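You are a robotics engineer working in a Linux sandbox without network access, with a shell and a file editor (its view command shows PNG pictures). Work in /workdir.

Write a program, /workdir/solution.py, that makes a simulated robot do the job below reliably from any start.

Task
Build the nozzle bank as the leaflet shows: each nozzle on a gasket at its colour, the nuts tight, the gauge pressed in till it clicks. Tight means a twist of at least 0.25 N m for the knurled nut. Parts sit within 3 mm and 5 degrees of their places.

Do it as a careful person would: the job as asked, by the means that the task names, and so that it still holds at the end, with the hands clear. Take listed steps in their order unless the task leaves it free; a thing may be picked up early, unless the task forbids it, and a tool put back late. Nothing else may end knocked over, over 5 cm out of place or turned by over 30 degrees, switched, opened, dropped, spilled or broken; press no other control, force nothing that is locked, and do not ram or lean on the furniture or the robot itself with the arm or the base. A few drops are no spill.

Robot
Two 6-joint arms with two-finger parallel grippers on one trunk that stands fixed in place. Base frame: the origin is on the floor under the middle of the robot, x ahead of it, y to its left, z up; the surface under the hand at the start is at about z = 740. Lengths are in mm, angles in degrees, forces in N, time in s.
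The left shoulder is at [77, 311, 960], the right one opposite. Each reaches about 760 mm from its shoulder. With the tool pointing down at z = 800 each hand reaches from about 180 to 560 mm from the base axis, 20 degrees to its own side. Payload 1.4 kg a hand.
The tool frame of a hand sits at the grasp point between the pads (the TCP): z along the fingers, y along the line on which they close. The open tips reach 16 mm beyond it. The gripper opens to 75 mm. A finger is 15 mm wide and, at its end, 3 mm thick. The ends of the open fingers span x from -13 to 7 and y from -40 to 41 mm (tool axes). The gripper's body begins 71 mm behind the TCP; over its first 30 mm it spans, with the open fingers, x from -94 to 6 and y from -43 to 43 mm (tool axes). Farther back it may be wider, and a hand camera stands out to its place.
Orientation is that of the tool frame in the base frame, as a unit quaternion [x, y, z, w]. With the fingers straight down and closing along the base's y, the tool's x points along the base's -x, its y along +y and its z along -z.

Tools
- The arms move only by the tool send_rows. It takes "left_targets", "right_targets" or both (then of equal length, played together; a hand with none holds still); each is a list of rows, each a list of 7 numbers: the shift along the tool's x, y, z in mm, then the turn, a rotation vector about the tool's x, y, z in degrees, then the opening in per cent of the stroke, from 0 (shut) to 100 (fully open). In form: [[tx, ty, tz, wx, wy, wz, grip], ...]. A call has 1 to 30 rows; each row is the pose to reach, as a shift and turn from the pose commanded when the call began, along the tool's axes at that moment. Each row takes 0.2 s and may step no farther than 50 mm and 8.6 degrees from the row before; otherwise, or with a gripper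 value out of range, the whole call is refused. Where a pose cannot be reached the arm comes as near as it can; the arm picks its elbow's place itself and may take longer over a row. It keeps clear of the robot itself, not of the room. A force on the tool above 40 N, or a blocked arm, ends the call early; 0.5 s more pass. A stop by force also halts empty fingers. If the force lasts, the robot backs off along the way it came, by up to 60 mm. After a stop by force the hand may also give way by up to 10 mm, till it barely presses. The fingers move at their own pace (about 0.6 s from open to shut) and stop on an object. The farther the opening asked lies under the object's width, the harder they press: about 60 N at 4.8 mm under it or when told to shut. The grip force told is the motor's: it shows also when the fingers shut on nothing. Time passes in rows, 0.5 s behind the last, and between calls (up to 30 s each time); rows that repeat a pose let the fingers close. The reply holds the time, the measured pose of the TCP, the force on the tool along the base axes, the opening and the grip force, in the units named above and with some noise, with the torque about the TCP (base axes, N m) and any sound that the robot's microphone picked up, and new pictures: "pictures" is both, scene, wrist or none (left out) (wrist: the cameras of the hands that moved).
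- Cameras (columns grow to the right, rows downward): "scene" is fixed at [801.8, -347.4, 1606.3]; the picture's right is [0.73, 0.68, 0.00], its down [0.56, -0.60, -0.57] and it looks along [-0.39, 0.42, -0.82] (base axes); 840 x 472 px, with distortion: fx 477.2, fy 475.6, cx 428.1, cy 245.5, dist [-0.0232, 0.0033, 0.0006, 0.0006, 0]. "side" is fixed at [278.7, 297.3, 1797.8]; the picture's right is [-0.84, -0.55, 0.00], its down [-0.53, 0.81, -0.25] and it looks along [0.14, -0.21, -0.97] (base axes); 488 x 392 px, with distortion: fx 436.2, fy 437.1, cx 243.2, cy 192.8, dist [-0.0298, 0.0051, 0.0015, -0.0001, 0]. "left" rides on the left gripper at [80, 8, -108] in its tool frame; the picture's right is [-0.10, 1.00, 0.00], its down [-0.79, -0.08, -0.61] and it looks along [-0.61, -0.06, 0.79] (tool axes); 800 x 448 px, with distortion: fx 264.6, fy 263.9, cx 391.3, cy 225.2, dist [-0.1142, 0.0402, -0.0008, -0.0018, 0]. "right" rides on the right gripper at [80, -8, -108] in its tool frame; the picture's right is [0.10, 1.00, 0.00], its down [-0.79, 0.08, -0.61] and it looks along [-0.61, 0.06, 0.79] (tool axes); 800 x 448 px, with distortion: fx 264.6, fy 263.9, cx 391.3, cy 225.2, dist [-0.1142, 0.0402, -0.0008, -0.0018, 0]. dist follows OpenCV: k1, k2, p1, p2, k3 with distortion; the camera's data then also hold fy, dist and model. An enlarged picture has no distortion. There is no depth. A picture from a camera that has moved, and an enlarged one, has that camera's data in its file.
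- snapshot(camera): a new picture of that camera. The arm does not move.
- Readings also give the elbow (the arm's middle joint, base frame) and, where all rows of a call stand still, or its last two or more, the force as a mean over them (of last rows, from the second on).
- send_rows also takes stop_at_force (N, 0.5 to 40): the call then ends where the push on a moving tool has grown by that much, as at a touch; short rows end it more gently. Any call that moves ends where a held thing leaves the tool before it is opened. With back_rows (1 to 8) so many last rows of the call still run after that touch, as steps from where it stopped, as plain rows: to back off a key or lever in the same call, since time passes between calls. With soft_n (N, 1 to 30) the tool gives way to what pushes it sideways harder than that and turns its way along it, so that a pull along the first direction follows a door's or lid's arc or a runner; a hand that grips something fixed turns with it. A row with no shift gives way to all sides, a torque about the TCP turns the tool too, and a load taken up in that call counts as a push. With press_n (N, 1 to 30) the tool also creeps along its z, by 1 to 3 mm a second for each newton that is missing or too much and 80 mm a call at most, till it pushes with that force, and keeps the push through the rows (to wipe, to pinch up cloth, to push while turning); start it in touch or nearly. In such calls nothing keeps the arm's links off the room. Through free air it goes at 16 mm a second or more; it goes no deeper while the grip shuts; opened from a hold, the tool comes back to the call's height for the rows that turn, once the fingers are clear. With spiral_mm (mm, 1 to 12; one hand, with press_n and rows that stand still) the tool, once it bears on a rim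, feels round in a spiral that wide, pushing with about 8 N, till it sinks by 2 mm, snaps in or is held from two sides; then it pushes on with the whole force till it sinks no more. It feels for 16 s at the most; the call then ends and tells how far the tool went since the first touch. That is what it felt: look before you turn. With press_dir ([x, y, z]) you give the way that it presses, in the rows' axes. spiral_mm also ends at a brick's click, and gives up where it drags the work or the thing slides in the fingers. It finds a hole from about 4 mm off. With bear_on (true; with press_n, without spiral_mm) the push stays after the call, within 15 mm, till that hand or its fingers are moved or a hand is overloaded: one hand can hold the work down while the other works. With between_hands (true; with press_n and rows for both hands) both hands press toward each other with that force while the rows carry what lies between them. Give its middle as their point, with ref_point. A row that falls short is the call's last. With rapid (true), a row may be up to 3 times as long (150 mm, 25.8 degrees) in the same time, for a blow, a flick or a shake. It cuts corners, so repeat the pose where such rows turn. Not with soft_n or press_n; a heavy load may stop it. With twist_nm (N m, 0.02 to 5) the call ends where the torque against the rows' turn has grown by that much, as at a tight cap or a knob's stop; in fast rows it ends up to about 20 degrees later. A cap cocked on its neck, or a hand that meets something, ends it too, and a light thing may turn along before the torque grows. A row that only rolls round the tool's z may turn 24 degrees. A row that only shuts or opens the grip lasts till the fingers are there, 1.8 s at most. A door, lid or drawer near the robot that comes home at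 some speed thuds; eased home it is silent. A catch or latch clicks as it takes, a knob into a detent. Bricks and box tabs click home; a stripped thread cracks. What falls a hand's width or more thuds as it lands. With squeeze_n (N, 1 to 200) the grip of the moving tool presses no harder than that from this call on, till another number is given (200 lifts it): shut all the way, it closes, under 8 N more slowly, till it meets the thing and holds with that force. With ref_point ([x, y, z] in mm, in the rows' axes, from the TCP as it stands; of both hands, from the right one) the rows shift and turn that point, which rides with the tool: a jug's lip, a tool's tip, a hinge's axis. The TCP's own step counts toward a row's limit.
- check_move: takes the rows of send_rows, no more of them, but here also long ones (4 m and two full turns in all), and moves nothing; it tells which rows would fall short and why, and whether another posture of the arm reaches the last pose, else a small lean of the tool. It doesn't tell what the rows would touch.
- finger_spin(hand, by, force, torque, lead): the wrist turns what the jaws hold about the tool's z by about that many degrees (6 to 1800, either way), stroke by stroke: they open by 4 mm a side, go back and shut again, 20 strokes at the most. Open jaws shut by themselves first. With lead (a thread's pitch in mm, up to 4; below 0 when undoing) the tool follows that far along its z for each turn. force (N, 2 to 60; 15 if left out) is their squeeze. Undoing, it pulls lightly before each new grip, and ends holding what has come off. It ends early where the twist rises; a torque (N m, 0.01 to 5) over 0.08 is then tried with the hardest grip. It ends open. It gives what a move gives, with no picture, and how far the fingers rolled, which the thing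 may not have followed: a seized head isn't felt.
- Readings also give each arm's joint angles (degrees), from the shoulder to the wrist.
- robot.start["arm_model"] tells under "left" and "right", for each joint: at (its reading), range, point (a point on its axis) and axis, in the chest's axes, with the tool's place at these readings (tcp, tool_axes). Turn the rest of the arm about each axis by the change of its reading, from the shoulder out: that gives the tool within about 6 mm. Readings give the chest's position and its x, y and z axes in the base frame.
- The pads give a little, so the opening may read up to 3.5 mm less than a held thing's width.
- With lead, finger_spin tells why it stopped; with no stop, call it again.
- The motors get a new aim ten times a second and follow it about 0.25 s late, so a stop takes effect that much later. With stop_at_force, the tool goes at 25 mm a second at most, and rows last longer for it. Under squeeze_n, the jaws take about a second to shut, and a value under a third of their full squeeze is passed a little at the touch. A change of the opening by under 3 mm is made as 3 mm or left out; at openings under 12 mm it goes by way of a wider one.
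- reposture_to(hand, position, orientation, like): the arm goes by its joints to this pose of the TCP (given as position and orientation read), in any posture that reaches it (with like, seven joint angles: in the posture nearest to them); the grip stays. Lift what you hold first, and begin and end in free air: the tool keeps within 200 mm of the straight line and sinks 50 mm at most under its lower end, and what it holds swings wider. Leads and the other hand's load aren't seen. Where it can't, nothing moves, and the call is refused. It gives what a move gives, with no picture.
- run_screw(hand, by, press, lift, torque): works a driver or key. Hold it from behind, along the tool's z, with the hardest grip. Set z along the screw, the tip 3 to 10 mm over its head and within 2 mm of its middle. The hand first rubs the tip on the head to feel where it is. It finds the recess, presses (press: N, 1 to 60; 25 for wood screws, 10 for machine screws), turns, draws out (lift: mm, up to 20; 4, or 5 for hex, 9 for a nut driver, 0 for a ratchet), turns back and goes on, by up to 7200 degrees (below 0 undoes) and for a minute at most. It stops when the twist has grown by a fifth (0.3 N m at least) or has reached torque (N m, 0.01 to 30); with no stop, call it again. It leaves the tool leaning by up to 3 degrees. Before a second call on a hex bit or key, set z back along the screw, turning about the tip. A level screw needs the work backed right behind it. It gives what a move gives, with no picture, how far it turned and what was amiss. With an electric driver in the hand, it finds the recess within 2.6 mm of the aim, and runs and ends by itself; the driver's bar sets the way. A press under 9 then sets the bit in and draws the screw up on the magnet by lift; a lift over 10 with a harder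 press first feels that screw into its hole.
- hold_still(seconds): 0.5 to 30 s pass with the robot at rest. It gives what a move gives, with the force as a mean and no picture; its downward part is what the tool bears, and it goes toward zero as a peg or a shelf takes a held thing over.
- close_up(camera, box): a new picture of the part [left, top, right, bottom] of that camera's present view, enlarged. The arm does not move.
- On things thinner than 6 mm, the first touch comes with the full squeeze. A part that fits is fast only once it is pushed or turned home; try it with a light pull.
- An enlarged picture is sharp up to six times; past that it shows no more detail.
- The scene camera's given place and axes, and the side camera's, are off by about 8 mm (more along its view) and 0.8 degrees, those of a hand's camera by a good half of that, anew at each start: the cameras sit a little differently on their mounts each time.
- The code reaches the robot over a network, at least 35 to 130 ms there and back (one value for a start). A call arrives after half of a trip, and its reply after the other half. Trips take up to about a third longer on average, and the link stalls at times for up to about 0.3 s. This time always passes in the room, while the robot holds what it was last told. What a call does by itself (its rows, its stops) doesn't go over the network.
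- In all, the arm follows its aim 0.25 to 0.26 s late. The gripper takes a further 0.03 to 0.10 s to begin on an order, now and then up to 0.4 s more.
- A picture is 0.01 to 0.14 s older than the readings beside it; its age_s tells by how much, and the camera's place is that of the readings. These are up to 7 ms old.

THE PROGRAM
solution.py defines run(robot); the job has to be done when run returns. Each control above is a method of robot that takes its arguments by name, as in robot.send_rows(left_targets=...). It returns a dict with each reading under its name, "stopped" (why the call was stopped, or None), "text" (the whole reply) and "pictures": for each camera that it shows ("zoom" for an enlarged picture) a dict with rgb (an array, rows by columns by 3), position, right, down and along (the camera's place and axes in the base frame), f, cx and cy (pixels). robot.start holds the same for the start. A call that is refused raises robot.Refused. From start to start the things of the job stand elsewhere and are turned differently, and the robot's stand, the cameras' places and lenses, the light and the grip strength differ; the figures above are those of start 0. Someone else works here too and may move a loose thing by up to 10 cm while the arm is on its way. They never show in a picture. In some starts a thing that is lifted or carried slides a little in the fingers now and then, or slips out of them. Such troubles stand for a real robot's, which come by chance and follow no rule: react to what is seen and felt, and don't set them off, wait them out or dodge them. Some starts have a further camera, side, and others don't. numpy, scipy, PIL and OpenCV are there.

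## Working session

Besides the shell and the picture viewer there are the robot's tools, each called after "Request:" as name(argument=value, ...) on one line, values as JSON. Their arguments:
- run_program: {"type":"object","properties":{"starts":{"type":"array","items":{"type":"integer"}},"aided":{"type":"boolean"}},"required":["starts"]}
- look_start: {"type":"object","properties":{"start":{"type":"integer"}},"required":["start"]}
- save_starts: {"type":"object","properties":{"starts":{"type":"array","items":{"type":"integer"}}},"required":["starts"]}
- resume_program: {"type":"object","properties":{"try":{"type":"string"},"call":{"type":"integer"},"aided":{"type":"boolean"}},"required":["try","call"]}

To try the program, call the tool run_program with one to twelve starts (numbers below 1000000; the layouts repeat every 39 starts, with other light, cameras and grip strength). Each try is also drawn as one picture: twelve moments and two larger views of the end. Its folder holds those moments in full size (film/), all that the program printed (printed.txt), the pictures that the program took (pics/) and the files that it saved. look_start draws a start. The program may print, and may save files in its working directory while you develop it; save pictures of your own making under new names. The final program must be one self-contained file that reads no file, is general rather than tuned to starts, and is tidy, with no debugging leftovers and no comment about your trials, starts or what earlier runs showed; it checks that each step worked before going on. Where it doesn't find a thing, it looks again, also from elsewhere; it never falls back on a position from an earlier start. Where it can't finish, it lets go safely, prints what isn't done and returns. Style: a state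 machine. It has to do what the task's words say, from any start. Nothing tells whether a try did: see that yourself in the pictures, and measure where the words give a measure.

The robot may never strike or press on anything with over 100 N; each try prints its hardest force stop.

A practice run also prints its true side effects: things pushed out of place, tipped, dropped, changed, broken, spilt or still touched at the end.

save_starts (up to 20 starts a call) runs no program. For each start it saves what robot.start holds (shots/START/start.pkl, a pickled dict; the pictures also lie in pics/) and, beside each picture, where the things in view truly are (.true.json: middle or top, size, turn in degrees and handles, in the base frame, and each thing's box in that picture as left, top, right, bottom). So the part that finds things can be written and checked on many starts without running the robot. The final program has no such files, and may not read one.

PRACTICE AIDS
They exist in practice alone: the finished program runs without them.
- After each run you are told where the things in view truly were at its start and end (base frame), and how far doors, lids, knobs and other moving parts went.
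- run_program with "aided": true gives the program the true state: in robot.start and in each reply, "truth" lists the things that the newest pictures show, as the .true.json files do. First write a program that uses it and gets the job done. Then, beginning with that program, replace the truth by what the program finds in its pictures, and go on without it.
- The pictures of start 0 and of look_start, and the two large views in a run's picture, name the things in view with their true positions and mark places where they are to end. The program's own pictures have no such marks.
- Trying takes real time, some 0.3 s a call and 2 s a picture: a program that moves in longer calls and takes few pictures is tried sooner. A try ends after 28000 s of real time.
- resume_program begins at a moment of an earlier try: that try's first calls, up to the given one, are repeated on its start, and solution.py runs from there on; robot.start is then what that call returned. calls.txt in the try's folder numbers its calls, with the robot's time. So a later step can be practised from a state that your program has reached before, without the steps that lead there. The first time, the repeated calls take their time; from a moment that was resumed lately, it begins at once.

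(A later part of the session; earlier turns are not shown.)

```bash
cd /workdir && cat src/h_skills.py
```

```text
# ---------------------------------------------------------------------------- skills

# Where a hand looks from, for the left arm: x, y, z, yaw, tilt and opening.
SURVEY = [(330, 330, 950, -5, 0, 75), (280, 250, 915, -20, -20, 50), (400, 440, 900, 5, 5, 30),
          (520, 380, 920, -10, 22, 70), (470, 260, 900, -40, 25, 60), (330, 90, 890, -50, -10, 40),
          (420, 60, 900, -20, 20, 75), (330, -40, 890, -20, 12, 55), (310, 200, 890, 35, -8, 35)]
SURVEY_SHIFTS = [(0, 0, 0, 0, 0, 0), (-15, 45, 0, 25, -8, 0), (15, -25, 5, -25, 4, 0)]
PARK = (270, 400, 980, 20, 0)
NUT_PITCH, NUT_DOWN = 2.0, 41.5      # the thread's lead, and the height of a nut that is screwed down
SNUG, TIGHT = 0.21, 0.50             # torque readings, which include some 0.1 N m of the wrist's friction
CORNERS = grid([-1, 1], [-1, 1], [-1, 1])


class Hand:
    """What one arm can do at the bench."""

    def __init__(self, arm, world):
        self.arm, self.world, self.parked = arm, world, False

    def go(self, tool):
        links, reached = self.arm.solve(tool)
        if not reached:
            raise Setback(f"the {self.arm.name} arm does not reach that far")
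        self.parked = False
        self.world.travel(self.arm, links)

    def post(self, x, y, z, yaw, tilt):
        return Pose([x, self.arm.side * y, z], tool_axes(self.arm.side * yaw, tilt))

    def park(self):
        if not self.parked:
            self.go(self.post(*PARK))
            self.parked = True

    # Looking.

    def survey(self, round_number):
        """Views of this arm's side of the bench; the first ones also calibrate the arm."""
        shots = []
        for *place, opening in np.add(SURVEY, SURVEY_SHIFTS[round_number % len(SURVEY_SHIFTS)]):
            tool = self.post(*place)
            if self.arm.solve(tool)[1] and self.world.clearance(tool, 75) > 12:
                self.arm.grip = opening / 0.75
                self.go(tool)
                shots.append(self.arm.shoot())
        if len(self.arm.sightings) < 5:
            self.calibrate(shots)
        return [self.arm.view_of(shot) for shot in shots]

    def calibrate(self, shots):
        arm, board = self.arm, self.world.board.pose
        arm.find_mount(shots)
        for shot in shots:
            view, count = arm.view_of(shot), len(arm.sightings)
            spread = np.array([15, 15, 10, 3, 3, 4]) * (1 if count == 0 else 0.4 if count < 3 else 0.2)
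            matcher = Matcher([Sight(view, STOCKED_BOARD, [(BEAM, Pose())])], view.camera.p)
            fit = matcher.find([board], spread, 500 if count else 2500, 3)
            if fit.score > 0.55 and fit.shown > (0.15 if count else 0.5):
                arm.calibrate(shot, board @ fit.pose.inverse() @ view.camera, fit.information)
        if len(arm.sightings) < 5:
            raise Lost(f"the {arm.name} camera has not found the board")

    def covers(self, thing):
        held = self.arm.held
        return self.world.covers([thing]) + ([(held.shape, self.arm.tool @ held.in_hand)] if held else [])

    def find_block(self, views, spread=2.5):
        block = self.world.block
        matcher = Matcher([Sight(view, BLOCK, self.covers(block)) for view in views])
        lean = 0.25 if block.pose.tilt < 1.5 else 2
        fit = matcher.find([block.pose], [spread, spread, 1.5, lean, lean, 0.4 * spread], int(160 * spread))
        if fit.score < FOUND - 0.07:
            raise Lost("the block is not where it was")
        self.world.place_block(fit.pose)

    def find_loose(self, part):
        """Looks at a loose part once more."""
        matcher = Matcher([Sight(self.arm.look().crop(part.middle, 50), part.shape, self.covers(part))])
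        lean = 1.5 if self.world.at_rest(part.shape, part.pose) else 6
        spin = 6 * (20 < part.pose.tilt < 160)
        fit = matcher.find([part.pose], [4, 4, 0.25 * lean + 0.5, lean, lean, spin])
        if fit.score < FOUND - 0.1:
            self.world.doubts.append(part.middle)
            raise Lost(f"the {part.name} is not where it was")
        fit.pose = righted(matcher.sights[0], fit.pose)
        rest = self.world.at_rest(part.shape, fit.pose)
        part.pose = matcher.refine(rest, rest, np.array([3, 3, 0.1, 0.1, 0.1, spin])).pose if rest else fit.pose

    def find_in_hand(self, view):
        """Finds where the held thing sits in the fingers now, and tells whether it did."""
        thing = self.arm.held
        sight = Sight(view.within(self.arm.tool), thing.shape)
        pivot = thing.in_hand(thing.grip.point)
        guesses = [thing.in_hand.moved(np.r_[0, 0, 0, roll * Y], pivot) for roll in (0, -18, 18)]
        fit = Matcher([sight], pivot, 0.25).find(guesses, [3, 0.5, 3, 2, 7, 2], 600, 3)
        if fit.score > FOUND - 0.07:
            thing.in_hand = righted(sight, fit.pose)
        return fit.score > FOUND - 0.07

    def look_closely(self, *places):
        """A view and an enlarged one of some places on or over the block."""
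        wide = self.arm.look()
        return wide, self.arm.zoom(np.vstack([place + 25 * CORNERS for place in places]))

    def inspect(self, port, suspects):
        """Notes which of the suspects, the lowest first, sit on a port as they should.

        What lies under a part that is fast cannot have moved; what lies over a gap has to come off.
        """
        block = self.world.block
        for part in suspects:
            part.port, part.pose = port, part.pose if part.port else Seat(port, part.shape).pose(block)
        middle = Seat(port, NUT).pose(block, 62).p
        wide, close = self.look_closely(middle)
        self.find_block([wide, close.crop(middle, 60)])
        for part in reversed(suspects):
            covered = part.shape is GASKET and any(other.pose is not None for other in suspects[1:])
            if not covered and not self.sits(part, close) and not suspects[-1].fast:
                part.pose, part.port = self.find_cocked(part, close), None
        for lower, upper in zip(suspects, suspects[1:]):
            upper.port = lower.port and upper.port

    def sits(self, part, view):
        """Whether the view shows a part on its port, level and at the right height."""
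        block, seat = self.world.block, Seat(part.port, part.shape)
        matcher = Matcher([Sight(view.crop(part.middle, 42, 4), part.shape, self.covers(part))])
        guess = seat.pose(block, 44.5 if part.shape is NUT else None)
        fit = matcher.find([guess], [0.25, 0.25, 3, 1.5, 1.5, 0])
        off = seat.pose(block).inverse() @ fit.pose
        low, high = {GASKET: (-4, 6), NUT: (-9, 5), GAUGE: (-4, 6)}.get(part.shape, (-3, 4.5))
        if part.shape is GASKET and not gasket_shows(matcher.sights[0].view, guess):
            return False
        if fit.score < FOUND - 0.04 or norm(off.p[:2]) > 2.2 or off.tilt > 6 or not low < off.p[2] < high:
            return False
        height = seat.height
        if part.shape is NUT:
            height = np.clip(height + off.p[2], NUT_DOWN, height)
            part.fast &= height < NUT_DOWN + 4.7
        part.pose = seat.pose(block, height)
        return True

    def find_cocked(self, part, view):
        """The pose of a part that hangs askew on its port, if it does."""
        block, seat = self.world.block, Seat(part.port, part.shape)
        view = view.crop(seat.pose(block, seat.entry)(part.shape.middle), 50)
        guesses = [seat.pose(block, height) @ Pose(R=turn(tilt * heading(towards)))
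                   for height in np.arange(seat.entry, seat.height, -12) - 3
                   for tilt, towards in [(0, 0), *product([20], range(0, 360, 60))]]
        sight = Sight(view, part.shape, self.covers(part))
        fit = Matcher([sight]).find(guesses, [2, 2, 2.5, 7, 7, 0], 400, 4)
        off = seat.pose(block).inverse() @ fit.pose
        bare_boss = part.shape is GASKET and (off.tilt < 8 or self.creaminess(part, fit.pose, view) < 0)
        found = fit.score > FOUND and norm(off.p[:2]) < 10 and off.p[2] > 1.5 and not bare_boss
        return righted(sight, fit.pose) if found else None

    def creaminess(self, gasket, pose, view):
        """Above zero where a gasket's top would be, if that is lighter and warmer than the metal beside its port."""
        block, covers = self.world.block.pose, self.covers(gasket)
        beside = grid(PORT_X[gasket.port] + np.array([-27, -24, 24, 27]), np.arange(-14, 26, 4), [BLOCK_TOP + 0.5])
        top, metal = (view.colour_at(points, covers) for points in (pose(rings((3.5, 10), (3.5, 11.5))), block(beside)))
        return 0.0 if top is None or metal is None else top[2] - metal[2] + 15 * (top[0] / metal[0] - 1.04)

    # Taking and letting go.

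    def tool_for(self, pose, like):
        """The tool pose, close to another, that has the held thing stand at a pose."""
        in_hand = self.arm.held.in_hand
        axes = swing(like.R @ in_hand.axis, pose.axis) @ like.R
        return Pose(pose.p - axes @ in_hand.p, axes)

    def holding(self):
        held = self.arm.held
        return bool(held) and self.arm.grip == 0 and held.grip.narrowest < self.arm.opening < held.grip.width + 3.5

    def check_hold(self):
        if not self.holding():
            raise Lost(f"the {self.arm.held.name} is not in the fingers")

    def reach_round(self, thing, tool):
        """Brings the open fingers round a thing, after a last look at it."""
        arm, grip, planned = self.arm, thing.grip, thing.pose
        way_in = tool.shifted(-np.outer([0, 0.3, 0.6, 1], LOOK_BACK * tool.axis))
        roomy = self.world.clearance(way_in, grip.opening + 12, thing, give=grip.give).min() > 3
        arm.grip = (grip.opening + 12 * (roomy and abs(tool.R[2, 1]) < 0.15)) / 0.75
        self.go(way_in[-1])
        if thing.shape is BLOCK or thing.port:
            self.find_block([arm.look()])
        else:
            self.find_loose(thing)
        if norm(thing.pose(grip.point) - planned(grip.point)) > 12 or angle(planned.axis, thing.pose.axis) > 14:
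            raise Setback(f"the {thing.name} stands a little differently")
        axes = swing(planned.axis, thing.pose.axis) @ tool.R
        tool = aim = Pose(thing.pose(grip.point) - axes @ grip.pad, axes)
        for leeway in (0, 1, 2):
            arm.settle(tool.shifted(-grip.above * tool.axis), -12 * tool.axis, 1.1, grip.pad)
            arm.slide(aim, 4)
            miss = tool(grip.pad) - arm.tool(grip.pad)
            if (abs(miss @ axes) - leeway < [3, 3.5, 3]).all():
                return tool
            aim = aim.shifted(np.clip(0.6 * miss, -3, 3))
        raise Lost(f"the fingers do not get round the {thing.name}")

    def take(self, thing, tool):
        arm, grip = self.arm, thing.grip
        self.reach_round(thing, tool)
        arm.set_opening(0, squeeze_n=grip.squeeze)
        in_hand = arm.tool.inverse() @ thing.pose
        thing.in_hand = in_hand.shifted(-in_hand(grip.point)[1] * Y)
        arm.held, thing.port = thing, None
        self.check_hold()

    def pick(self, part, tool):
        """Takes a part up, at first with a light pull. A gauge that stays in its port is pressed home."""
        arm, port = self.arm, part.port
        on_block = self.world.room(part.pose.p[None], [self.world.block]) < 8
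        self.take(part, tool)
        start, way_out = arm.tool, self.world.way_out(part)
        arm.slide(start.shifted(LIGHT_PULL * Z), 5)
        self.check_hold()
        if on_block and arm.tool.p[2] < start.p[2] + 6:
            arm.slide(start, 5)
            if port:
                self.press()
            self.let_go()
            part.port, part.fast = port, bool(port)
            raise Lost(f"the {part.name} does not come up")
        if way_out > LIGHT_PULL:
            arm.slide(start.shifted(way_out * Z), 5)

    def let_go(self):
        arm, thing = self.arm, self.arm.held
        pose = arm.tool @ thing.in_hand
        if thing.shape is BLOCK:
            self.world.place_block(self.world.grounded(BLOCK, level(*pose.p, pose.yaw)))
        else:
            thing.pose = pose if self.holding() else None
        thing.in_hand, arm.held, arm.load = None, None, 0.0
        arm.set_opening(thing.grip.opening)

    def step_back(self):
        tool = self.arm.tool
        self.arm.follow(self.arm.straight(tool.shifted(-LOOK_BACK * tool.axis), 6, roughly=True))

    def set_down(self, tool):
        """Stands or lays the held part on the bench, with the tool about at that pose."""
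        arm, part = self.arm, self.arm.held
        self.go(tool.shifted(22 * Z))
        self.check_hold()
        self.find_in_hand(arm.look().crop((arm.tool @ part.in_hand)(part.shape.middle), 45))
        pose = tool @ part.in_hand
        if pose.tilt < 25:
            upright = self.tool_for(Pose(pose.p), tool)
            tool = upright if arm.solve(upright)[1] and self.world.clearance(upright, arm.opening) > 0 else tool
            pose = tool @ part.in_hand
        arm.slide(tool.shifted(self.world.grounded(part.shape, pose).p - pose.p - 3 * Z), 3, hold=2)
        self.let_go()
        self.step_back()
        tilt = min(part.shape.rests, key=lambda rest: abs(rest - part.pose.tilt))
        part.pose = self.world.rest(part.shape, part.middle, tilt, azimuth(part.pose.axis))
        self.find_loose(part)

    def nudge(self, part, start, end):
        """Pushes a part over the bench with the fingertips."""
        arm, planned = self.arm, part.middle
        arm.grip = FINGERTIPS.opening / 0.75
        self.go(start.shifted(-LOOK_BACK * start.axis))
        self.find_loose(part)
        drift = (part.middle - planned) * [1, 1, 0]
        arm.settle(start.shifted(drift - FINGERTIPS.above * start.axis), -12 * start.axis, 1.1, FINGERTIPS.pad)
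        for tool in (start, end):
            arm.slide(tool.shifted(drift), 4)
        self.step_back()

    # Work on the block.

    def insert(self, seat, like):
        """Lowers the held part over its guide, if need be at spots all round; tells whether it is caught."""
        arm, part, block = self.arm, self.arm.held, self.world.block
        self.go(self.tool_for(seat.pose(block, seat.entry + 16), like))
        self.check_hold()
        held, place = (arm.tool @ part.in_hand)(part.shape.middle), seat.pose(block).p
        wide, close = self.look_closely(held, place)
        if not self.find_in_hand(close.crop(held, 40, 4)) or (arm.tool @ part.in_hand).tilt > 90:
            raise Setback(f"the {part.name} does not sit in the fingers as it should")
        self.find_block([wide, close.crop(place, 60)])
        over, home = (self.tool_for(seat.pose(block, height), like)
                      for height in (seat.entry + 4, seat.height + 0.6 * part.grip.give - 1))
        for offset in (0, *seat.play * heading([0, 180, 60, 240, 120, 300])):
            arm.settle(over.shifted(offset), 12 * Z, 0.65, part.in_hand.p)
            arm.slide(home.shifted(offset), 3)
            if self.height_on_block() <= seat.caught:
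                return True
        arm.slide(over.shifted(12 * Z), 5)
        return False

    def height_on_block(self):
        return (self.world.block.pose.inverse() @ self.arm.tool @ self.arm.held.in_hand).p[2]

    def seat_part(self, seat, like):
        arm, part = self.arm, self.arm.held
        arm.heard = ""
        if not any(self.insert(seat, like) for _ in range(2)):
            raise Setback(f"the {part.name} does not go on")
        part.fast = part.shape is GAUGE and self.press()
        self.let_go()
        self.step_back()
        self.check_port(seat.port, part)

    def check_port(self, port, newcomer=None):
        suspects = [part for part in self.world.parts if part.port == port or part is newcomer]
        self.inspect(port, suspects)
        for part in suspects:
            if not part.port:
                raise (Lost if part.pose is None else Setback)(f"the {part.name} does not sit on its place")

    def press(self):
        """Pushes the held gauge down, harder and harder, and tells whether it clicked."""
        arm, force = self.arm, 0
        with suppress(Setback):
            goal = arm.straight(arm.tool.shifted(-3 * Z), 5)[-1]
            while force < 32 and not self.clicked():
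                arm.follow([goal] * 5, -np.linspace(force, force + 8, 6)[1:, None] * Z)
                force += 8
            arm.follow([arm.links] * 6, -np.linspace(force, 0, 7)[1:, None] * Z)
        return self.clicked()

    def clicked(self):
        return "snap" in self.arm.heard or "click" in self.arm.heard

    def swung(self, tool, nut, first, last):
        """Link angles that take the tool round the nut, from one clockwise turn to another."""
        turns = np.linspace(first, last, int(abs(last - first) / 6.6) + 2)[1:]
        path, reached = self.arm.solve(tool.moved(np.outer(turns, np.r_[0, 0, 0, -Z]), nut.pose.p))
        if not reached.all():
            raise Setback(f"the {self.arm.name} arm has no room to turn the nut")
        return path

    def stroke(self, nut, ends, squeeze, limit):
        """Turns the nut to one angle after another; tells how far, and whether the twist passed the limit."""
        arm = self.arm
        arm.set_opening(0, squeeze_n=squeeze)
        if abs(arm.opening - GRIPS[NUT].width) > 3:
            raise Setback("the fingers have missed the nut")
        start, turned = arm.tool, 0.0
        for end in ends:
            arm.follow(self.swung(start, nut, turned, end), -3 * Z)
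            turned, resists = end, arm.reply[f"{arm.name}_moment"][2] > limit
            if resists:
                break
        arm.set_opening(GRIPS[NUT].opening)
        return turned, resists

    def tighten(self, nut, tool, span):
        """Runs a nut down stroke by stroke, then twists it tight in small steps with the hardest grip."""
        arm, block, seat = self.arm, self.world.block, Seat(nut.port, NUT)
        tool, snug = self.reach_round(nut, tool), False
        for count in range(int(1500 / span) + 6):
            if snug:
                (turned, nut.fast), snug = self.stroke(nut, np.arange(3, 22, 1.5), 200, TIGHT), False
            else:
                turned, snug = self.stroke(nut, np.linspace(20, span, int(span / 55) + 2), 32, SNUG)
                snug |= count * span > 1250
            if nut.fast:
                break
            sunk = min(turned * NUT_PITCH / 360, (nut.pose.p - seat.pose(block, NUT_DOWN).p)[2])
            nut.pose, tool = nut.pose.shifted(-sunk * Z), tool.shifted(-sunk * Z)
            back = self.swung(tool.shifted(6 * Z), nut, turned, 0)
            arm.follow([*back, *arm.straight(tool, 3.5, back[-1])], learn=True)
        self.step_back()
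        self.check_port(nut.port)
        if not nut.fast:
            raise Setback("the nut has not come tight")

    # The block.

    def slide_block(self, tool):
        """Draws the held block over the bench, easing its weight and leaning against its friction."""
        arm = self.arm
        tool = Pose(np.r_[tool.p[:2], arm.tool.p[2]], tool.R)
        start, way = self.world.block.pose, unit(tool.p - arm.tool.p)
        for force in (8, 11, 13):
            path = np.vstack([[arm.links] * 4, arm.straight(tool, 5)])
            shares = np.minimum(np.arange(1, len(path) + 1) / 4, 1) if force == 8 else np.ones(len(path))
            arm.follow(path, np.outer(shares, 6 * Z + force * way), hold=3)
            self.check_hold()
            if (tool.p - arm.tool.p) @ way < 6:
                break
        self.leave_block()
        if norm(self.world.block.pose.p - start.p) < 6:
            raise Setback("the block does not slide")

    def lift_block(self, height):
        """Takes up the block's weight and raises it, at first only a little, to see that it comes."""
        arm, start = self.arm, self.arm.tool
        goal, arm.load = start.shifted((height - self.world.block.pose.p[2]) * Z), BLOCK_WEIGHT
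        path = np.vstack([[arm.links] * 6, arm.straight(start.shifted(28 * Z), 4)])
        arm.follow(path, (np.arange(1, len(path) + 1) / 6 - 1).clip(None, 0)[:, None] * arm.load * Z)
        if arm.tool.p[2] < start.p[2] + 4:
            raise Setback("the block is too heavy at this reach")
        arm.follow(arm.straight(goal, 4, path[-1]))
        self.check_hold()
        self.find_in_hand(arm.look())
        arm.load += np.clip(0.2 * (goal.p - arm.tool.p)[2], 0, 4)

    def carry_block(self, station, like, height):
        arm = self.arm
        sag = height - (arm.tool @ arm.held.in_hand)(BLOCK.hull)[:, 2].min()
        raised = arm.straight(arm.tool.shifted(np.clip(sag - 4, 0, 28) * Z), 30, roughly=True)[-1]
        over = self.tool_for(station.shifted((height - TABLE_Z) * Z), like)
        arm.follow([*[raised] * 4, *arm.straight(over, 10, raised)])
        self.check_hold()
        self.find_in_hand(arm.look())
        upright = self.tool_for(station, like)
        links, reached = arm.solve(upright)
        self.lower_block(upright if reached and arm.clears_itself(links, arm.opening) else like)

    def lower_block(self, tool):
        """Lowers the block, and hands its weight over to the bench before letting go."""
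        arm = self.arm
        path = arm.straight(tool.shifted(-3 * Z), 4)
        shares = np.r_[np.zeros(len(path)), np.linspace(0, 1, 8)]
        arm.follow([*path, *[path[-1]] * 8], -shares[:, None] * arm.load * Z)
        self.leave_block()

    def leave_block(self):
        self.let_go()
        self.step_back()
        self.find_block([self.arm.look()], 12)

    def put_down_here(self):
        """Lowers whatever is held straight down, till it rests on something, and lets go."""
        arm, thing = self.arm, self.arm.held
        tool = arm.tool.shifted(-self.world.way_down(thing, arm.tool @ thing.in_hand) * Z)
        if thing.shape is BLOCK:
            return self.lower_block(tool)
        arm.slide(tool, 4)
        self.let_go()
        self.step_back()
```

```bash
cd /workdir && cat src/i_job.py
```

```text
# ---------------------------------------------------------------------------- the job

MOST_SETBACKS, MOST_IN_A_ROW, MOST_ROUNDS = 40, 7, 30


class Job:
    """The state machine. Each state is a method that returns the next one, or None at the end."""

    def __init__(self, robot):
        self.robot, self.arms = robot, [Arm(robot, name) for name in ("left", "right")]
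        self.world = self.planner = self.hand = self.part = self.seat = self.transfer = self.station = None
        self.hands, self.candidates, self.setbacks, self.rounds = [], [], Counter(), Counter()
        self.surveys = self.recoveries = 0
        self.lost = False

    def run(self):
        state = self.find_bench
        while state:
            try:
                state = state()
            except (Setback, self.robot.Refused) as setback:
                print(f"Setback: {setback}")
                state = self.after(setback, state)
        undone = self.undone()
        print("Not done: " + "; ".join(undone) if undone else "The nozzle bank is built.")

    def after(self, setback, state):
        """The state that follows a setback. Setbacks are counted by what was still undone."""
        stage = len(self.undone())
        self.setbacks[stage] += 1
        self.lost |= isinstance(setback, Lost) or self.setbacks[stage] % 3 == 0
        if state == self.fetch_block and self.hand.holding():
            self.planner.shoulder_limit -= 0.8
        elif state == self.pick:
            self.world.mishaps.append((self.part.shape, self.transfer.take))
        elif state == self.fit and self.hand.holding():
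            self.world.mishaps.append((self.part.shape, self.transfer.put))
        if self.setbacks[stage] > MOST_IN_A_ROW + 3:
            return None
        return self.recover if self.world else self.find_bench

    def out_of_tries(self):
        return self.setbacks[len(self.undone())] >= MOST_IN_A_ROW or sum(self.setbacks.values()) >= MOST_SETBACKS

    def steps(self):
        """The leaflet's steps that are still to do, in its order: what to do, with which parts, where."""
        world = self.world
        ports = sorted(PORT_X, key=lambda port: -world.block.pose([PORT_X[port], 0, 0])[1])
        wanted = [(world.gaskets, port) for port in ports]
        wanted += [([nozzle for nozzle in world.nozzles if nozzle.shape is NOZZLES[port]], port) for port in ports]
        wanted += [(world.nuts, port) for port in ports]
        steps = [("put on", parts, port) for parts, port in wanted if not any(p.port == port for p in parts)]
        tight = [nut.port for nut in world.nuts if nut.fast]
        steps += [("tighten", world.nuts, port) for port in ports if port not in tight]
        return steps + [("press in", [world.gauge], "gauge")] * (not world.gauge.fast)

    def undone(self):
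        if not self.world or self.world.block.pose is None:
            return ["find the block, and all that follows"]
        return [f"{action} the {parts[0].name} at the {port} port" for action, parts, port in self.steps()]

    def use(self, arm):
        """The hand of that arm, with the other one out of its way."""
        for hand in self.hands:
            if hand.arm is not arm:
                self.hand = hand
                hand.park()
        self.hand = self.hands[self.arms.index(arm)]
        return self.hand

    def plan_any(self, parts, seat, avoid=()):
        """Plans the next move of the first of these parts that can be moved."""
        for self.part in parts:
            self.transfer = self.planner.next_transfer(self.part, seat, avoid)
            if self.transfer:
                return True
        return False

    def look_round(self):
        """Views of the whole bench, from other places than last time."""
        self.surveys += 1
        return [view for arm in self.arms for view in self.use(arm).survey(self.surveys - 1)]

    def take_block(self):
        self.world.block.grip = self.transfer.grip
        self.use(self.transfer.arm).take(self.world.block, self.transfer.take)
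        return self.hand

    # States.

    def find_bench(self):
        cameras = [name for name in ("scene", "side") if name in self.robot.start["pictures"]]
        camera = cameras[sum(self.setbacks.values()) % len(cameras)]
        reply = self.robot.snapshot(camera=camera) if self.setbacks else self.robot.start
        fit = find_board(View.of(reply["pictures"][camera]))
        if fit.score < FOUND:
            raise Lost(f"the {camera} camera does not show the board")
        self.set_up(level(*fit.pose.p[:2], BOARD_Z, fit.pose.yaw))
        return self.survey

    def set_up(self, board):
        self.world = World(board)
        self.planner = Planner(self.world, self.arms)
        self.hands = [Hand(arm, self.world) for arm in self.arms]

    def survey(self):
        """Looks over the whole bench for the block and the loose parts."""
        world = self.world
        search = Search(world, self.look_round())
        search.beam()
        fit = search.block()
        if fit.score < FOUND - 0.07:
            raise Lost("the block is nowhere to be seen")
        world.place_block(fit.pose)
        loose = [part for part in world.parts if not part.port]
        for part in loose:
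            part.pose = None
        search.parts(loose)
        if any(part.pose is None for part in loose):
            search.views += self.look_round()
            search.parts(loose)
        self.lost = False
        return self.inspect if self.surveys > 1 and self.planner.block_is_handy() else self.choose

    def inspect(self):
        """Looks at every port that has loose parts on it, or that a missing part may have landed on."""
        world = self.world
        for port in (*PORT_X, "gauge"):
            seated = [part for part in world.parts if part.port == port]
            due = [parts for _, parts, place in self.steps() if place == port][:1]
            strays = [part for parts in due for part in parts if part.pose is None][:1]
            view = (seated or strays) and not any(part.fast for part in seated) and self.planner.lookout(port)
            if view:
                hand = self.use(view[0])
                hand.arm.grip = GRIPS[NUT].opening / 0.75
                hand.go(view[1])
                hand.inspect(port, [part for part in world.parts if part in seated + strays])
                if any(part.pose is None for part in seated):
                    raise Lost(f"a part has left the {port} port")
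        return self.choose

    def choose(self):
        """Picks the next step in the leaflet's order."""
        steps = self.steps()
        self.rounds[len(steps)] += 1
        if not steps or self.rounds[len(steps)] > MOST_ROUNDS:
            return self.finish
        if not self.planner.block_is_handy():
            return self.plan_block
        action, self.candidates, port = steps[0]
        self.seat = Seat(port, self.candidates[0].shape)
        if action == "tighten":
            self.part = next(nut for nut in self.candidates if nut.port == port)
            return self.tighten
        return self.plan_part

    def plan_block(self):
        """Finds how to bring the block into easy reach: carried, or at first slid nearer."""
        for moves, state in ((self.planner.carries, self.fetch_block), (self.planner.slides, self.slide_block)):
            for self.transfer, self.station, blockers in moves():
                if self.transfer and not blockers:
                    return state
                if self.transfer and self.plan_any(blockers[:1], None, [Thing("station", BLOCK, self.station)]):
                    return self.pick
        raise Lost("there is no way to fetch the block")

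    def slide_block(self):
        self.take_block().slide_block(self.transfer.put)
        return self.choose

    def fetch_block(self):
        hand, height = self.take_block(), self.planner.carry_height(self.station)
        hand.lift_block(height)
        hand.carry_block(self.station, self.transfer.put, height)
        return self.choose

    def plan_part(self):
        """Finds how to bring a part to its seat. What lies on that seat, or hems the part in, goes first."""
        place, loose = self.seat.pose(self.world.block).p, self.world.loose()
        on_seat = [part for part in loose if norm((part.middle - place)[:2]) < 34]
        free = [part for part in self.candidates if part in loose or part.port == self.seat.port]
        if not free:
            raise Lost(f"no {self.candidates[0].name} has been found")
        free.sort(key=lambda part: (part not in on_seat, -part.middle[1]))
        in_the_way = [part for part in on_seat if part not in free]
        crowd = [part for part in loose if part not in free and norm(part.middle - free[0].middle) < 65]
        if self.plan_any(in_the_way, None) or self.plan_any(free, self.seat) or self.plan_any(crowd, None):
            return self.pick
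        self.world.doubts += [part.middle for part in free]
        self.part, self.transfer = free[0], self.planner.nudge(free[0])
        if not self.transfer:
            raise Lost(f"there is no way to take the {self.part.name}")
        return self.nudge

    def nudge(self):
        self.use(self.transfer.arm).nudge(self.part, self.transfer.take, self.transfer.put)
        return self.survey

    def pick(self):
        self.part.grip = self.transfer.grip
        self.use(self.transfer.arm).pick(self.part, self.transfer.take)
        return self.fit if self.transfer.seat else self.set_down

    def set_down(self):
        self.hand.set_down(self.transfer.put)
        return self.choose

    def fit(self):
        self.hand.seat_part(self.seat, self.transfer.put)
        return self.choose

    def tighten(self):
        self.part.grip = GRIPS[NUT]
        stroke = self.planner.spin(self.part)
        if not stroke:
            raise Lost("there is no room to turn the nut")
        self.use(stroke[0]).tighten(self.part, *stroke[1:])
        return self.choose

    def recover(self):
        """Frees the hand that was at work. What it holds is put away, or failing that put down."""
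        hand, arm = self.hand, self.hand.arm
        self.recoveries += 1
        if hand.holding() and self.recoveries < 4:
            tool = self.recoveries == 1 and arm.held.shape is not BLOCK and self.planner.put_away(arm)
            if tool:
                arm.back_off(self.world.way_out(arm.held))
                hand.set_down(tool)
            else:
                self.lost |= arm.held.shape is not BLOCK
                hand.put_down_here()
        else:
            if arm.held:
                self.lost = True
                hand.let_go()
            elif arm.grip == 0:
                arm.set_opening(arm.opening + 13)
        arm.back_off(30 if arm.tool.p[2] < 850 else 2)
        self.recoveries = 0
        return self.finish if self.out_of_tries() else self.survey if self.lost else self.choose

    def finish(self):
        for self.hand in self.hands:
            self.hand.park()


def run(robot):
    Job(robot).run()
```

```bash
cd /workdir && cat src/e_world.py
```

```text
# ---------------------------------------------------------------------------- world

TALLEST_PART = 42
LIGHT_PULL = 22   # a rise that the soft arm turns into some 6 N where a part does not follow


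class Grip:
    """How a round thing is taken: across its width, at a point of its own and a point of the pads."""

    def __init__(self, width, point, pad, squeeze, above, give=0, leans=range(-180, 180, 6), narrowest=None):
        self.width, self.squeeze, self.opening = width, squeeze, width + 13
        self.narrowest = narrowest or width - 4
        self.point, self.pad = np.array(point, float), np.array([pad[0], 0, pad[1]])
        self.above = above   # how far back the fingertips are clear of its top
        self.give = give     # how much sooner they may meet what it lies on
        self.leans = leans   # tilts of the tool against its axis at which the pads meet nothing else of it

    def in_hand(self, lean, spin=0.0):
        """The thing in the tool frame, with the tool so tilted and turned against it."""
        return Pose(self.pad, transposed(tool_axes(spin, lean))) @ Pose(-self.point)


BOSS_GRIPS = {port: Grip(32.5, (x, PORT_Y, 43.5), (1, 10.5), 200, 15, 0, range(0, 47, 4)) for port, x in PORT_X.items()}
NOZZLE_GRIPS = [Grip(20, height * Z, (0.5, 9.5), 20, above, 0, range(least, most + 1, 6)) for height, above, least, most
                in ((30, 21, -96, 126), (36.5, 21, -108, 126), (22, 29, -66, 114), (17, 34, -30, 96))]
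GRIPS = {GASKET: Grip(29, 2 * Z, (1.5, 13.8), 12, 7, 3.5), NUT: Grip(40.6, 15.5 * Z, (0.5, 9.5), 25, 16),
         GAUGE: Grip(41, 30 * Z, (0.5, 9.5), 200, 19), BLOCK: BOSS_GRIPS["blue"],
         **{shape: NOZZLE_GRIPS[0] for shape in NOZZLES.values()}}
TURNING_GRIP = Grip(40.6, NUT.middle, (0.5, 9.5), 25, 21)   # for a nut that lies on its side or its top
# For a part that is hemmed in: any way round about its middle, just to get it into the open.
ROUGH_GRIPS = {shape: Grip(width, shape.middle, (2.5, 9.5), 20, 29, 0, range(-45, 46, 3), 15) for shape, width
               in [(NUT, 45), (GAUGE, 55), *((nozzle, 48) for nozzle in NOZZLES.values())]}
FINGERTIPS = Grip(-9, (0, 0, 0), (1.5, FINGER_TIP), 0, 36, 0, range(-30, 31, 10))   # almost shut, to push with


class Thing:
    def __init__(self, name, shape, pose=None):
        self.name, self.shape, self.pose, self.grip = name, shape, pose, GRIPS.get(shape)
        self.in_hand = None   # its pose in the tool frame while it is held
        self.port = None      # where on the block it has been seen to sit
        self.fast = False     # screwed tight or clicked in

    @property
    def middle(self):
        return self.pose(self.shape.middle)

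    @property
    def grips(self):
        """The grips that suit it as it lies, the usual one first."""
        if self.shape in NOZZLES.values():
            return NOZZLE_GRIPS
        return [TURNING_GRIP if self.shape is NUT and self.pose.tilt > 45 else GRIPS[self.shape]]


class World:
    """What is known of the bench, and how much room it leaves a hand."""

    def __init__(self, board):
        self.board = Thing("board", BOARD, board)
        self.fixtures = [Thing("beam", BEAM, Pose()), Thing("next door", NEXT_DOOR, board),
                         Thing("stands", STANDS, board),
                         Thing("leaflet", LEAFLET, board @ Pose([175, 0, -8], about(Y, 18)))]
        self.block = Thing("block", BLOCK)
        self.gaskets = [Thing("gasket", GASKET) for _ in PORT_X]
        self.nozzles = [Thing(f"{colour} nozzle", shape) for colour, shape in NOZZLES.items()]
        self.nuts = [Thing("nut", NUT) for _ in PORT_X]
        self.gauge = Thing("gauge", GAUGE)
        self.parts = [*self.gaskets, *self.nozzles, *self.nuts, self.gauge]
        self.doubts = []    # spots where a part was thought to be, but was not to be had
        self.mishaps = []   # shapes, each with a tool pose that did not work for it

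    def things(self, without=()):
        everything = [self.board, self.block, *self.parts]
        return [t for t in everything if t.pose is not None and not t.in_hand and t not in without]

    def loose(self):
        return [part for part in self.things([self.board, self.block]) if not part.port]

    def place_block(self, pose):
        """Notes a new pose of the block, and of all that sits on it."""
        for part in self.parts:
            if part.port:
                part.pose = pose @ self.block.pose.inverse() @ part.pose
        self.block.pose = pose

    def covers(self, without=()):
        return [(t.shape, t.pose) for t in self.things([self.board, *without]) + self.fixtures[:1]]

    def ground(self, points, rim=0.0):
        """The height of the table or board under these points."""
        local = self.board.pose.inverse()(points)
        return np.where((abs(local[..., :2]) < BoardShape.HALF[:2] + rim).all(-1), BOARD_Z, TABLE_Z)

    def grounded(self, shape, pose):
        """The pose, raised or lowered till the shape just touches the ground."""
        hull = pose(shape.hull)
        return pose.shifted((self.ground(hull) - hull[:, 2]).max() * Z)

    def rest(self, shape, spot, tilt=0, towards=0):
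        """A part at rest with its middle over a spot and its top tilted in a direction."""
        axes = about(Z, towards) @ about(Y, tilt)
        return self.grounded(shape, Pose(spot - axes @ shape.middle, axes))

    def on_edge(self, shape, spot):
        return self.ground(spot, shape.reach + 4) != self.ground(spot, -shape.reach - 4)

    def perches(self, shape, spot):
        """Other ways for a part to stand about a spot: on a post, in the holder, or half on the board."""
        places = {GASKET: BoardShape.POSTS, GAUGE: [BoardShape.HOLDER]}.get(shape, [])
        poses = [self.board.pose @ Pose(place) for place in places]
        poses = [pose for pose in poses if norm((pose.p - spot)[:2]) < 20]
        if self.on_edge(shape, spot):
            local = self.board.pose.inverse()(spot)
            side = np.argmax((abs(local) - BoardShape.HALF)[:2])
            outward = azimuth(self.board.pose.R[:, side] * local[side])
            poses += [self.rest(shape, spot, 18, outward), self.rest(shape, spot, 18, outward + 180)]
            poses += [Pose(np.r_[spot[:2], z]) for z in (TABLE_Z, BOARD_Z)]
        return poses

    def at_rest(self, shape, pose):
        """The plain way of resting that a fitted pose stands for, if any."""
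        middle = pose(shape.middle)
        tilt = min(shape.rests, key=lambda rest: abs(rest - pose.tilt))
        ways = [self.rest(shape, middle, tilt, azimuth(pose.axis)), *self.perches(shape, middle)]
        ways = [way.shifted((middle - way(shape.middle)) * [1, 1, 0]) for way in ways]
        gaps = [norm(way(shape.middle) - middle) / 3.5 + angle(way.axis, pose.axis) / 9 for way in ways]
        way = ways[np.argmin(gaps)]
        return way if min(gaps) < 1.3 and abs(way.tilt - tilt) < 1 else None

    def room(self, points, things):
        """For each set of points, its least distance to the things, up to 30 mm."""
        room = np.full(points.shape[:-1], 30.0)
        for thing in things:
            near = norm(points - thing.middle) < thing.shape.reach + 30
            if near.any():
                room[near] = np.minimum(room[near], thing.shape.distance(thing.pose.inverse()(points[near])))
        return room.min(-1)

    def way_down(self, thing, pose):
        """How far a thing can sink from a pose till it meets the ground or something on it."""
        hull = pose(thing.shape.hull)
        depths = np.arange(0, max((hull[:, 2] - self.ground(hull)).min(), 0) + 1, 1.0)
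        blocked = self.room(hull - depths[:, None, None] * Z, self.things([thing])) < 0
        return depths[np.argmax(blocked)] if blocked.any() else depths[-1]

    def way_out(self, part):
        """How far a part must rise to be clear of what it is stuck on."""
        tops = [other.pose(other.shape.hull)[:, 2].max() for other in self.things([part, self.board, self.block])
                if norm((other.middle - part.middle)[:2]) < 12]
        return max([LIGHT_PULL] + [top + 12 - part.pose.p[2] for top in tops])

    def clearance(self, tools, opening, taken=None, load=(), give=0.0):
        """The spare room of a hand at these poses, beyond what it needs to be safe.

        The fingers and the points of their load may come close to the ground and to the thing
        that is being taken. They may be stopped by something under them, as far as they give.
        """
        hand = hand_shape(round(opening))
        body, tips = tools(hand.body), tools(np.vstack([hand.fingers, *load])) + give * Z
        return np.min([self.room(body, self.things() + self.fixtures) - 7, body[..., 2].min(-1) - TABLE_Z - 7,
                       self.room(tips, self.things([self.board, taken]) + self.fixtures) - 2.5], 0)

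    def lifted(self, arm, links, height):
        """A posture above this one, drawn in or leaned as far as the reach demands."""
        tool = arm.tool_at(links)
        outward = unit((tool.p - arm.base) * [1, 1, 0])
        options = grid([0, 30, 60, 100, 150], [0, 8, 16, 28, 40])
        options = options[np.argsort(options @ [1, 3.1])]
        steps = np.c_[max(0, height - tool.p[2]) * Z - options[:, :1] * outward, options[:, 1:] * np.cross(outward, Z)]
        steps = np.vstack([steps + np.r_[away * X, 0, 0, 0] for away in (0, 40, 80, 130)])
        tools = tool.moved(steps)
        postures, reached = arm.solve(tools, np.tile(links, (len(steps), 1)))
        reached &= self.room(tools(hand_shape(75).body), self.fixtures) > 15
        return postures[reached][0] if reached.any() else links

    def travel(self, arm, goal):
        """Takes the arm to a posture by the lowest way that clears everything."""
        for height in (0, 835, 865, 905, 955):
            stops = [arm.links, *(self.lifted(arm, q, height) for q in (arm.links, goal) if height), goal]
            path = []
            for a, b in zip(stops, stops[1:]):
                step = arm.tool_at(b).minus(arm.tool_at(a))
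                count = int(max(norm(step[:3]) / 30, norm(step[3:]) / 5, abs(b - a).max() / 7)) + 1
                path += list(np.linspace(a, b, count + 1)[1:])
            if self.way_is_roomy(arm, np.array([arm.links, *path])):
                return arm.follow(path, learn=True)
        raise Setback(f"there is no free way for the {arm.name} arm")

    def way_is_roomy(self, arm, path):
        """Whether a quick move keeps well clear, or near its ends as clear as it is there."""
        tools = arm.tool_at(np.vstack([*np.linspace(path[:-1], path[1:], 3, endpoint=False, axis=1), path[-1]]))
        load = [arm.held.in_hand(arm.held.shape.hull)] if arm.held else []
        lowest = tools(np.vstack([hand_shape(round(arm.opening)).fingers, *load]))[..., 2].min(1)
        room = np.minimum(self.clearance(tools, arm.opening, None, load), lowest - BOARD_Z - TALLEST_PART)
        from_ends = [min(room[end], 0) - 1 + 0.5 * norm((tools.p - tools.p[end])[:, :2]) for end in (0, -1)]
        return (room >= np.minimum(18, np.minimum(*from_ends))).all()
```

```bash
cd /workdir && sed -n 1,150p src/g_plan.py; sed -n 211,330p src/g_plan.py
```

```text
# ---------------------------------------------------------------------------- planning

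LOOK_BACK = 45   # how far back along the fingers a hand stands to look at its work
SPIN_LEAN = 10   # the tilt that keeps the fingers' wide ends off the next nozzle while a nut is turned
BLIND_LEAN = -36  # the camera looks along a part's axis here, and cannot tell how it is tilted
NUDGE = 70       # how far the fingertips go when they push a part
BLOCK_WEIGHT = 15.0
MOST_DROOP = 15  # degrees that a load may bend the arm before the robot takes it for blocked


class Seat:
    """A part's place on the block, by three heights of its underside.

    At entry it meets its guide, under caught it can only go on, and at height it is home.
    Play is the width within which the guide takes it.
    """

    MEASURES = {GASKET: (SPIGOT_TOP, 57, BOSS_TOP, 1.2), NUT: (96, 53, 47.5, 1.5), GAUGE: (SOCKET_TOP, 46, 38, 2.6)}

    def __init__(self, port, shape):
        self.port, self.x = port, PORT_X.get(port, SOCKET_X)
        self.entry, self.caught, self.height, self.play = self.MEASURES.get(shape, (SPIGOT_TOP, 57, 53.7, 1.8))

    def pose(self, block, height=None):
        return block.pose @ Pose([self.x, PORT_Y, self.height if height is None else height])


class Holds:
    """The ways for an arm to have its fingers round a thing at a pose, each with a cost."""

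    def __init__(self, world, arm, thing, pose, rise=22, leans=None):
        self.world, self.arm, self.thing = world, arm, thing
        self.grip = grip = thing.grip
        if thing.shape is not BLOCK:
            pose = Pose(pose.p, about(Z, azimuth(pose.axis)) @ about(Y, pose.tilt))
        leans, spins = grid(leans or grip.leans, range(0, 360, 10)).T
        tools = pose @ grip.in_hand(leans, spins).inverse()
        wrist = tools.p + tools.R @ [-44, 0, -180] - arm.base
        roll = wrap(azimuth(tools.R[..., 1]) - 90 - azimuth(wrist))
        keep = (tools.tilt > 117) & (abs(tools.R[:, 2, 1]) < 0.42) & (abs(roll) < 125) & (norm(wrist) < 620)
        self.leans, self.spins, self.tools = leans[keep], spins[keep], tools[keep]
        self.costs, self.links = np.zeros(keep.sum()), np.zeros((keep.sum(), 6))
        self.demand(lambda tools: tools.shifted(rise * Z))
        self.demand(lambda tools: tools.shifted(-LOOK_BACK * tools.axis))
        self.demand(lambda tools: tools)
        if len(self):
            lowest = self.tools(hand_shape(round(grip.opening)).fingers)
            sunk = (world.ground(lowest) - lowest[..., 2]).max(1)
            self.costs += (180 - self.tools.tilt) / 25 + 3 * abs(self.tools.R[:, 2, 1]) + sunk.clip(0)
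            self.costs += 3 * (abs(self.leans - BLIND_LEAN) < 20) + self.stretch(500)
            self.keep(sunk < 5.5)
        for shape, tool in world.mishaps:
            if shape is thing.shape and len(self):
                self.costs += 4 * np.exp(-((self.tools.minus(tool) / [12, 12, 12, 25, 25, 25]) ** 2).sum(1))

    def __len__(self):
        return len(self.costs)

    def stretch(self, easy):
        """A cost for reaching farther than is easy, where the arm sticks and jumps most."""
        reach = norm((self.tools.p - self.arm.base)[:, :2])
        return ((reach - easy).clip(0) / 40) ** 2 + ((50 - self.links[:, 2]).clip(0) / 16) ** 2

    def keep(self, chosen):
        for name in ("leans", "spins", "tools", "costs", "links"):
            setattr(self, name, getattr(self, name)[chosen])

    def demand(self, moved):
        """Keeps the holds for which the arm reaches the moved tool poses with room to spare."""
        if len(self):
            room = self.world.clearance(moved(self.tools), self.grip.opening, self.thing, give=self.grip.give)
            self.costs += np.clip(1 - room / 10, 0, 1) ** 2
            self.keep(room > 0)
        if len(self):
            self.links, reached = self.arm.solve(moved(self.tools), self.links if self.links.any() else None)
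            self.costs += self.arm.strain(self.links)
            self.keep(reached & self.arm.clears_itself(self.links, self.grip.opening))

    def transfer(self, move):
        """The cheapest of these holds, as a transfer that moves the thing so."""
        if not len(self):
            return None
        k = self.costs.argmin()
        return Transfer(self.arm, self.grip, self.tools[k], move @ self.tools[k], self.costs[k])


# One move of a thing: the arm, the grip, the tool at both ends, and the seat if it ends on one.
Transfer = namedtuple("Transfer", "arm grip take put cost seat", defaults=[None])


def cheapest(transfers):
    return min(filter(None, transfers), key=lambda transfer: transfer.cost, default=None)


class Planner:
    def __init__(self, world, arms):
        self.world, self.arms = world, arms
        self.shoulder_limit = 20.0   # N m that a shoulder is asked to bear

    def holds(self, part, pose, rise=22):
        """For each arm, its holds on the part if that stood at the pose."""
        home, part.pose = part.pose, pose
        found = [Holds(self.world, arm, part, pose, rise) for arm in self.arms]
        part.pose = home
        return found

    def holds_at(self, part, seat):
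        """The holds at a seat. Those that look across the block, not along it, cost less."""
        block = self.world.block
        found = self.holds(part, seat.pose(block), seat.entry - seat.height + 20)
        for holds in found:
            holds.costs += abs(holds.tools.R[..., 0] @ block.pose.R[:, 0]) + holds.stretch(460)
        return found

    @staticmethod
    def pair(takes, puts, slack, seat=None):
        """The cheapest transfer whose leans at both ends differ by no more than the slack."""
        found = []
        for a, b in zip(takes, puts):
            gaps = abs(wrap(a.leans[:, None] - b.leans))
            costs = np.where(gaps <= slack, a.costs[:, None] + b.costs + gaps / 4, np.inf)
            if np.isfinite(costs).any():
                k, n = np.unravel_index(costs.argmin(), costs.shape)
                found.append(Transfer(a.arm, a.grip, a.tools[k], b.tools[n], costs[k, n], seat))
        return cheapest(found)

    def free_spots(self, part, avoid=()):
        """Open, level places in easy reach and well apart, the best first."""
        spots = grid(np.arange(290, 521, 15), np.arange(-480, 481, 15), [755])
        others = [t for t in self.world.things([part, self.world.board]) + list(avoid)]
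        stands = self.world.board.pose([*BoardShape.POSTS, BoardShape.HOLDER])
        gaps = [t.shape.distance(t.pose.inverse()(spots)) - 15 * (t.shape is BLOCK) for t in others]
        gaps = np.min(gaps + [norm(spots - stand) - 13 for stand in stands], 0)
        reach = np.min([norm((spots - arm.base)[:, :2]) for arm in self.arms], 0)
        level_ground = self.world.ground(spots, 38) == self.world.ground(spots, -30)
        level_ground &= abs(spots - self.world.board.pose.p)[:, 1] < 420
        costs = 3 * (90 - gaps).clip(0) + 2 * (abs(reach - 350) - 50).clip(0) + 0.4 * norm(spots - part.middle)
        chosen = []
        for k in np.argsort(costs):
            if gaps[k] > 45 and level_ground[k] and all(norm(spots[k] - spot) > 75 for spot in chosen):
                chosen.append(spots[k])
        return chosen[:12]

    def next_transfer(self, part, seat, avoid=()):
        """The part's next move. A nozzle that is hard to get at may be taken nearer one of its ends."""
        found = []
        for part.grip in part.grips:
            transfer = self.transfer_by_grip(part, seat, avoid)
    def nudge(self, part):
        """The best push with the fingertips for a part that cannot be gripped where it lies."""
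        part.grip, found = FINGERTIPS, []
        for (behind, way, cost), arm, roll in product(self.pushes(part), self.arms, (0, -18, 18)):
            holds = Holds(self.world, arm, part, Pose(behind, about(way, roll)))
            holds.demand(lambda tools: tools.shifted(NUDGE * way))
            holds.keep(self.world.room(holds.tools(hand_shape(FINGERTIPS.opening).fingers), [part]) > 2)
            holds.costs += cost
            found.append(holds.transfer(Pose(NUDGE * way)))
        return cheapest(found)

    def spin(self, nut):
        """The best stroke for a nut on its port: the arm, the tool at its start, and its angle."""
        strokes = []
        for arm in self.arms:
            holds = Holds(self.world, arm, nut, Pose(nut.pose.p - 3 * Z), leans=[SPIN_LEAN])
            holds.keep(abs(holds.links[:, 5]) < 108)
            holds.keep(np.argsort(-wrap(holds.tools.yaw - 180 - azimuth(nut.pose.p - arm.base))))
            for run in np.split(np.arange(len(holds)), 1 + np.flatnonzero(abs(wrap(np.diff(holds.spins))) > 11)):
                if len(run) > 4:
                    span = 10 * (len(run) - 1)
                    strokes.append((span / (3 + holds.costs[run].mean()), arm, holds.tools[run[0]], span))
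        return max(strokes, key=lambda stroke: stroke[0])[1:] if strokes else None

    def lookout(self, port):
        """The arm and the tool pose that show a port best."""
        holds = self.holds_at(Thing("nut", NUT), Seat(port, NUT))
        found = self.pair(holds, holds, 0)
        return found and (found.arm, found.take.shifted(15 * Z - LOOK_BACK * found.take.axis))

    def put_away(self, arm):
        """A tool pose at which the arm can stand or lay what it holds on the bench."""
        part = arm.held
        lean = azimuth(-part.in_hand.axis[[2, 0]])
        for tilt, spot in product(part.shape.rests, self.free_spots(part)):
            for towards in range(0, 360 if tilt % 180 else 1, 90):
                holds = Holds(self.world, arm, part, self.world.rest(part.shape, spot, tilt, towards), leans=[lean])
                if len(holds):
                    return holds.tools[holds.costs.argmin()]
        return None

    # The block.

    def in_reach(self, poses, spare=0):
        """How hard these poses of the block are to work at; infinite where a nut cannot be spun."""
        ports = poses([[x, PORT_Y, 0] for x in (*PORT_X.values(), SOCKET_X)])
        reach = np.array([norm((ports - arm.base)[..., :2]) for arm in self.arms])
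        near_beam = ports[..., 0] - self.world.fixtures[0].middle[0]
        fine = (reach.min(0)[..., :4].max(-1) < 465 - spare) & (near_beam.min(-1) > 85 + spare)
        costs = (reach - 500).clip(0).sum((0, -1)) / 120 + (140 - near_beam).clip(0).sum(-1) / 70
        return np.where(fine, costs, np.inf)

    def block_is_handy(self):
        pose, built_on = self.world.block.pose, any(nozzle.port for nozzle in self.world.nozzles)
        return built_on or pose.tilt < 2 and np.isfinite(self.in_reach(pose))

    def stations(self):
        """Places for the block on the table before the board, the best first, with the parts in the way."""
        block, parts = self.world.block, self.world.loose()
        quarter = 90 * np.sign(block.pose.yaw)
        x, y, yaw = grid(np.arange(260, 400, 8), np.arange(-140, 141, 14), quarter + np.arange(-32, 33, 8)).T
        poses = Pose(np.c_[x, y, np.full(len(x), TABLE_Z)], about(Z, yaw))
        corners = self.world.board.pose.inverse()(poses(grid([-163, 184], [-32, 32], [0])))[..., 0]
        costs = self.in_reach(poses, 12) + abs(wrap(yaw - block.pose.yaw)) / 40
        costs[(corners.max(1) > -BoardShape.HALF[0] - 14) | (corners.min(1) < TABLE_FRONT + 15)] = np.inf
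        gaps = BLOCK.distance(poses.inverse()([p.middle for p in parts])) - [p.shape.reach for p in parts]
        weights = np.array([9 if p.shape is GAUGE else 4 for p in parts])
        costs += (np.where(gaps < 16, 1, 0.4 * (1 - gaps / 45).clip(0)) * weights).sum(1)
        return [(poses[k], list(compress(parts, gaps[k] < 16)))
                for k in np.argsort(costs)[:25] if np.isfinite(costs[k])]

    def carry_height(self, station):
        """How high the block's underside must be on its way to a station."""
        start, hull = self.world.block.pose, BLOCK.hull[BLOCK.hull[:, 2] < 8]
        way = start.moved(np.linspace(0, 1, 16)[:, None] * station.minus(start))(hull).reshape(-1, 3)
        below = [p for p in self.world.loose() if norm((way - p.middle)[:, :2]).min() < p.shape.reach + 45]
        return max([BOARD_Z + 20] + [p.pose(p.shape.hull)[:, 2].max() for p in below]) + 28

    def block_holds(self, arm, pose, port="blue"):
        """The holds on the block by one of its bosses."""
        block = self.world.block
        block.grip = BOSS_GRIPS[port]
        holds = Holds(self.world, arm, block, pose, 4)
        holds.costs += (45 - holds.links[:, 2]).clip(0) / 12
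        return holds

    def block_transfer(self, station):
        """The best way to carry the block to a station, if it is near enough to be lifted.

        It tips in the fingers where its weight has a long lever about the line on which they close.
        """
        block, height, found = self.world.block, self.carry_height(station), []
        move = station @ block.pose.inverse()
        for arm in self.arms:
            holds = self.block_holds(arm, block.pose)
            spare = self.shoulder_limit - arm.chain.torques(holds.links, BLOCK_WEIGHT)[:, 1]
            lever = abs(np.cross(holds.tools.R[..., 1], block.pose(block.grip.point) - block.middle)[:, 2])
            holds.costs += 2 * (1 - spare).clip(0) + (lever - 4).clip(0) / 2 + (holds.leans - 24).clip(0) / 6
            droop = arm.droop(holds.links, BLOCK_WEIGHT)
            holds.keep((spare > 0) & (lever < 7.5) & (holds.leans < 34) & (droop < MOST_DROOP))
            holds.demand(lambda tools: tools.shifted((height - block.pose.p[2]) * Z))
            holds.keep(holds.links[:, 2] > 42)
            holds.demand(lambda tools: (move @ tools).shifted((height - TABLE_Z) * Z))
            holds.demand(lambda tools: (move @ tools).shifted(-15 * X))
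            found.append(holds.transfer(move))
        return cheapest(found)

    def carries(self):
        """Ways to carry the block to a station, the best first: the transfer, the place, and the parts in the way."""
        return ((self.block_transfer(station), station, blockers) for station, blockers in self.stations())

    def slides(self):
        """The same for sliding the block nearer to an arm. Drawn by an outer boss, it swings round its far end."""
        world, start, ports = self.world, self.world.block.pose, list(PORT_X)
        efforts = [min(self.block_holds(arm, start, port).costs.min(initial=np.inf) for arm in self.arms)
                   for port in ports]
        options = grid(range(len(ports)), np.arange(-150, 1, 10), np.arange(-180, 181, 20), [0])
        chosen, shifts = options[:, 0].astype(int), options[:, 1:]
        x = np.array(list(PORT_X.values()))[chosen]
        swings = np.degrees(shifts @ start.R[:, 1] / (x + 162 * np.sign(x))) * (abs(x) > 20)
```

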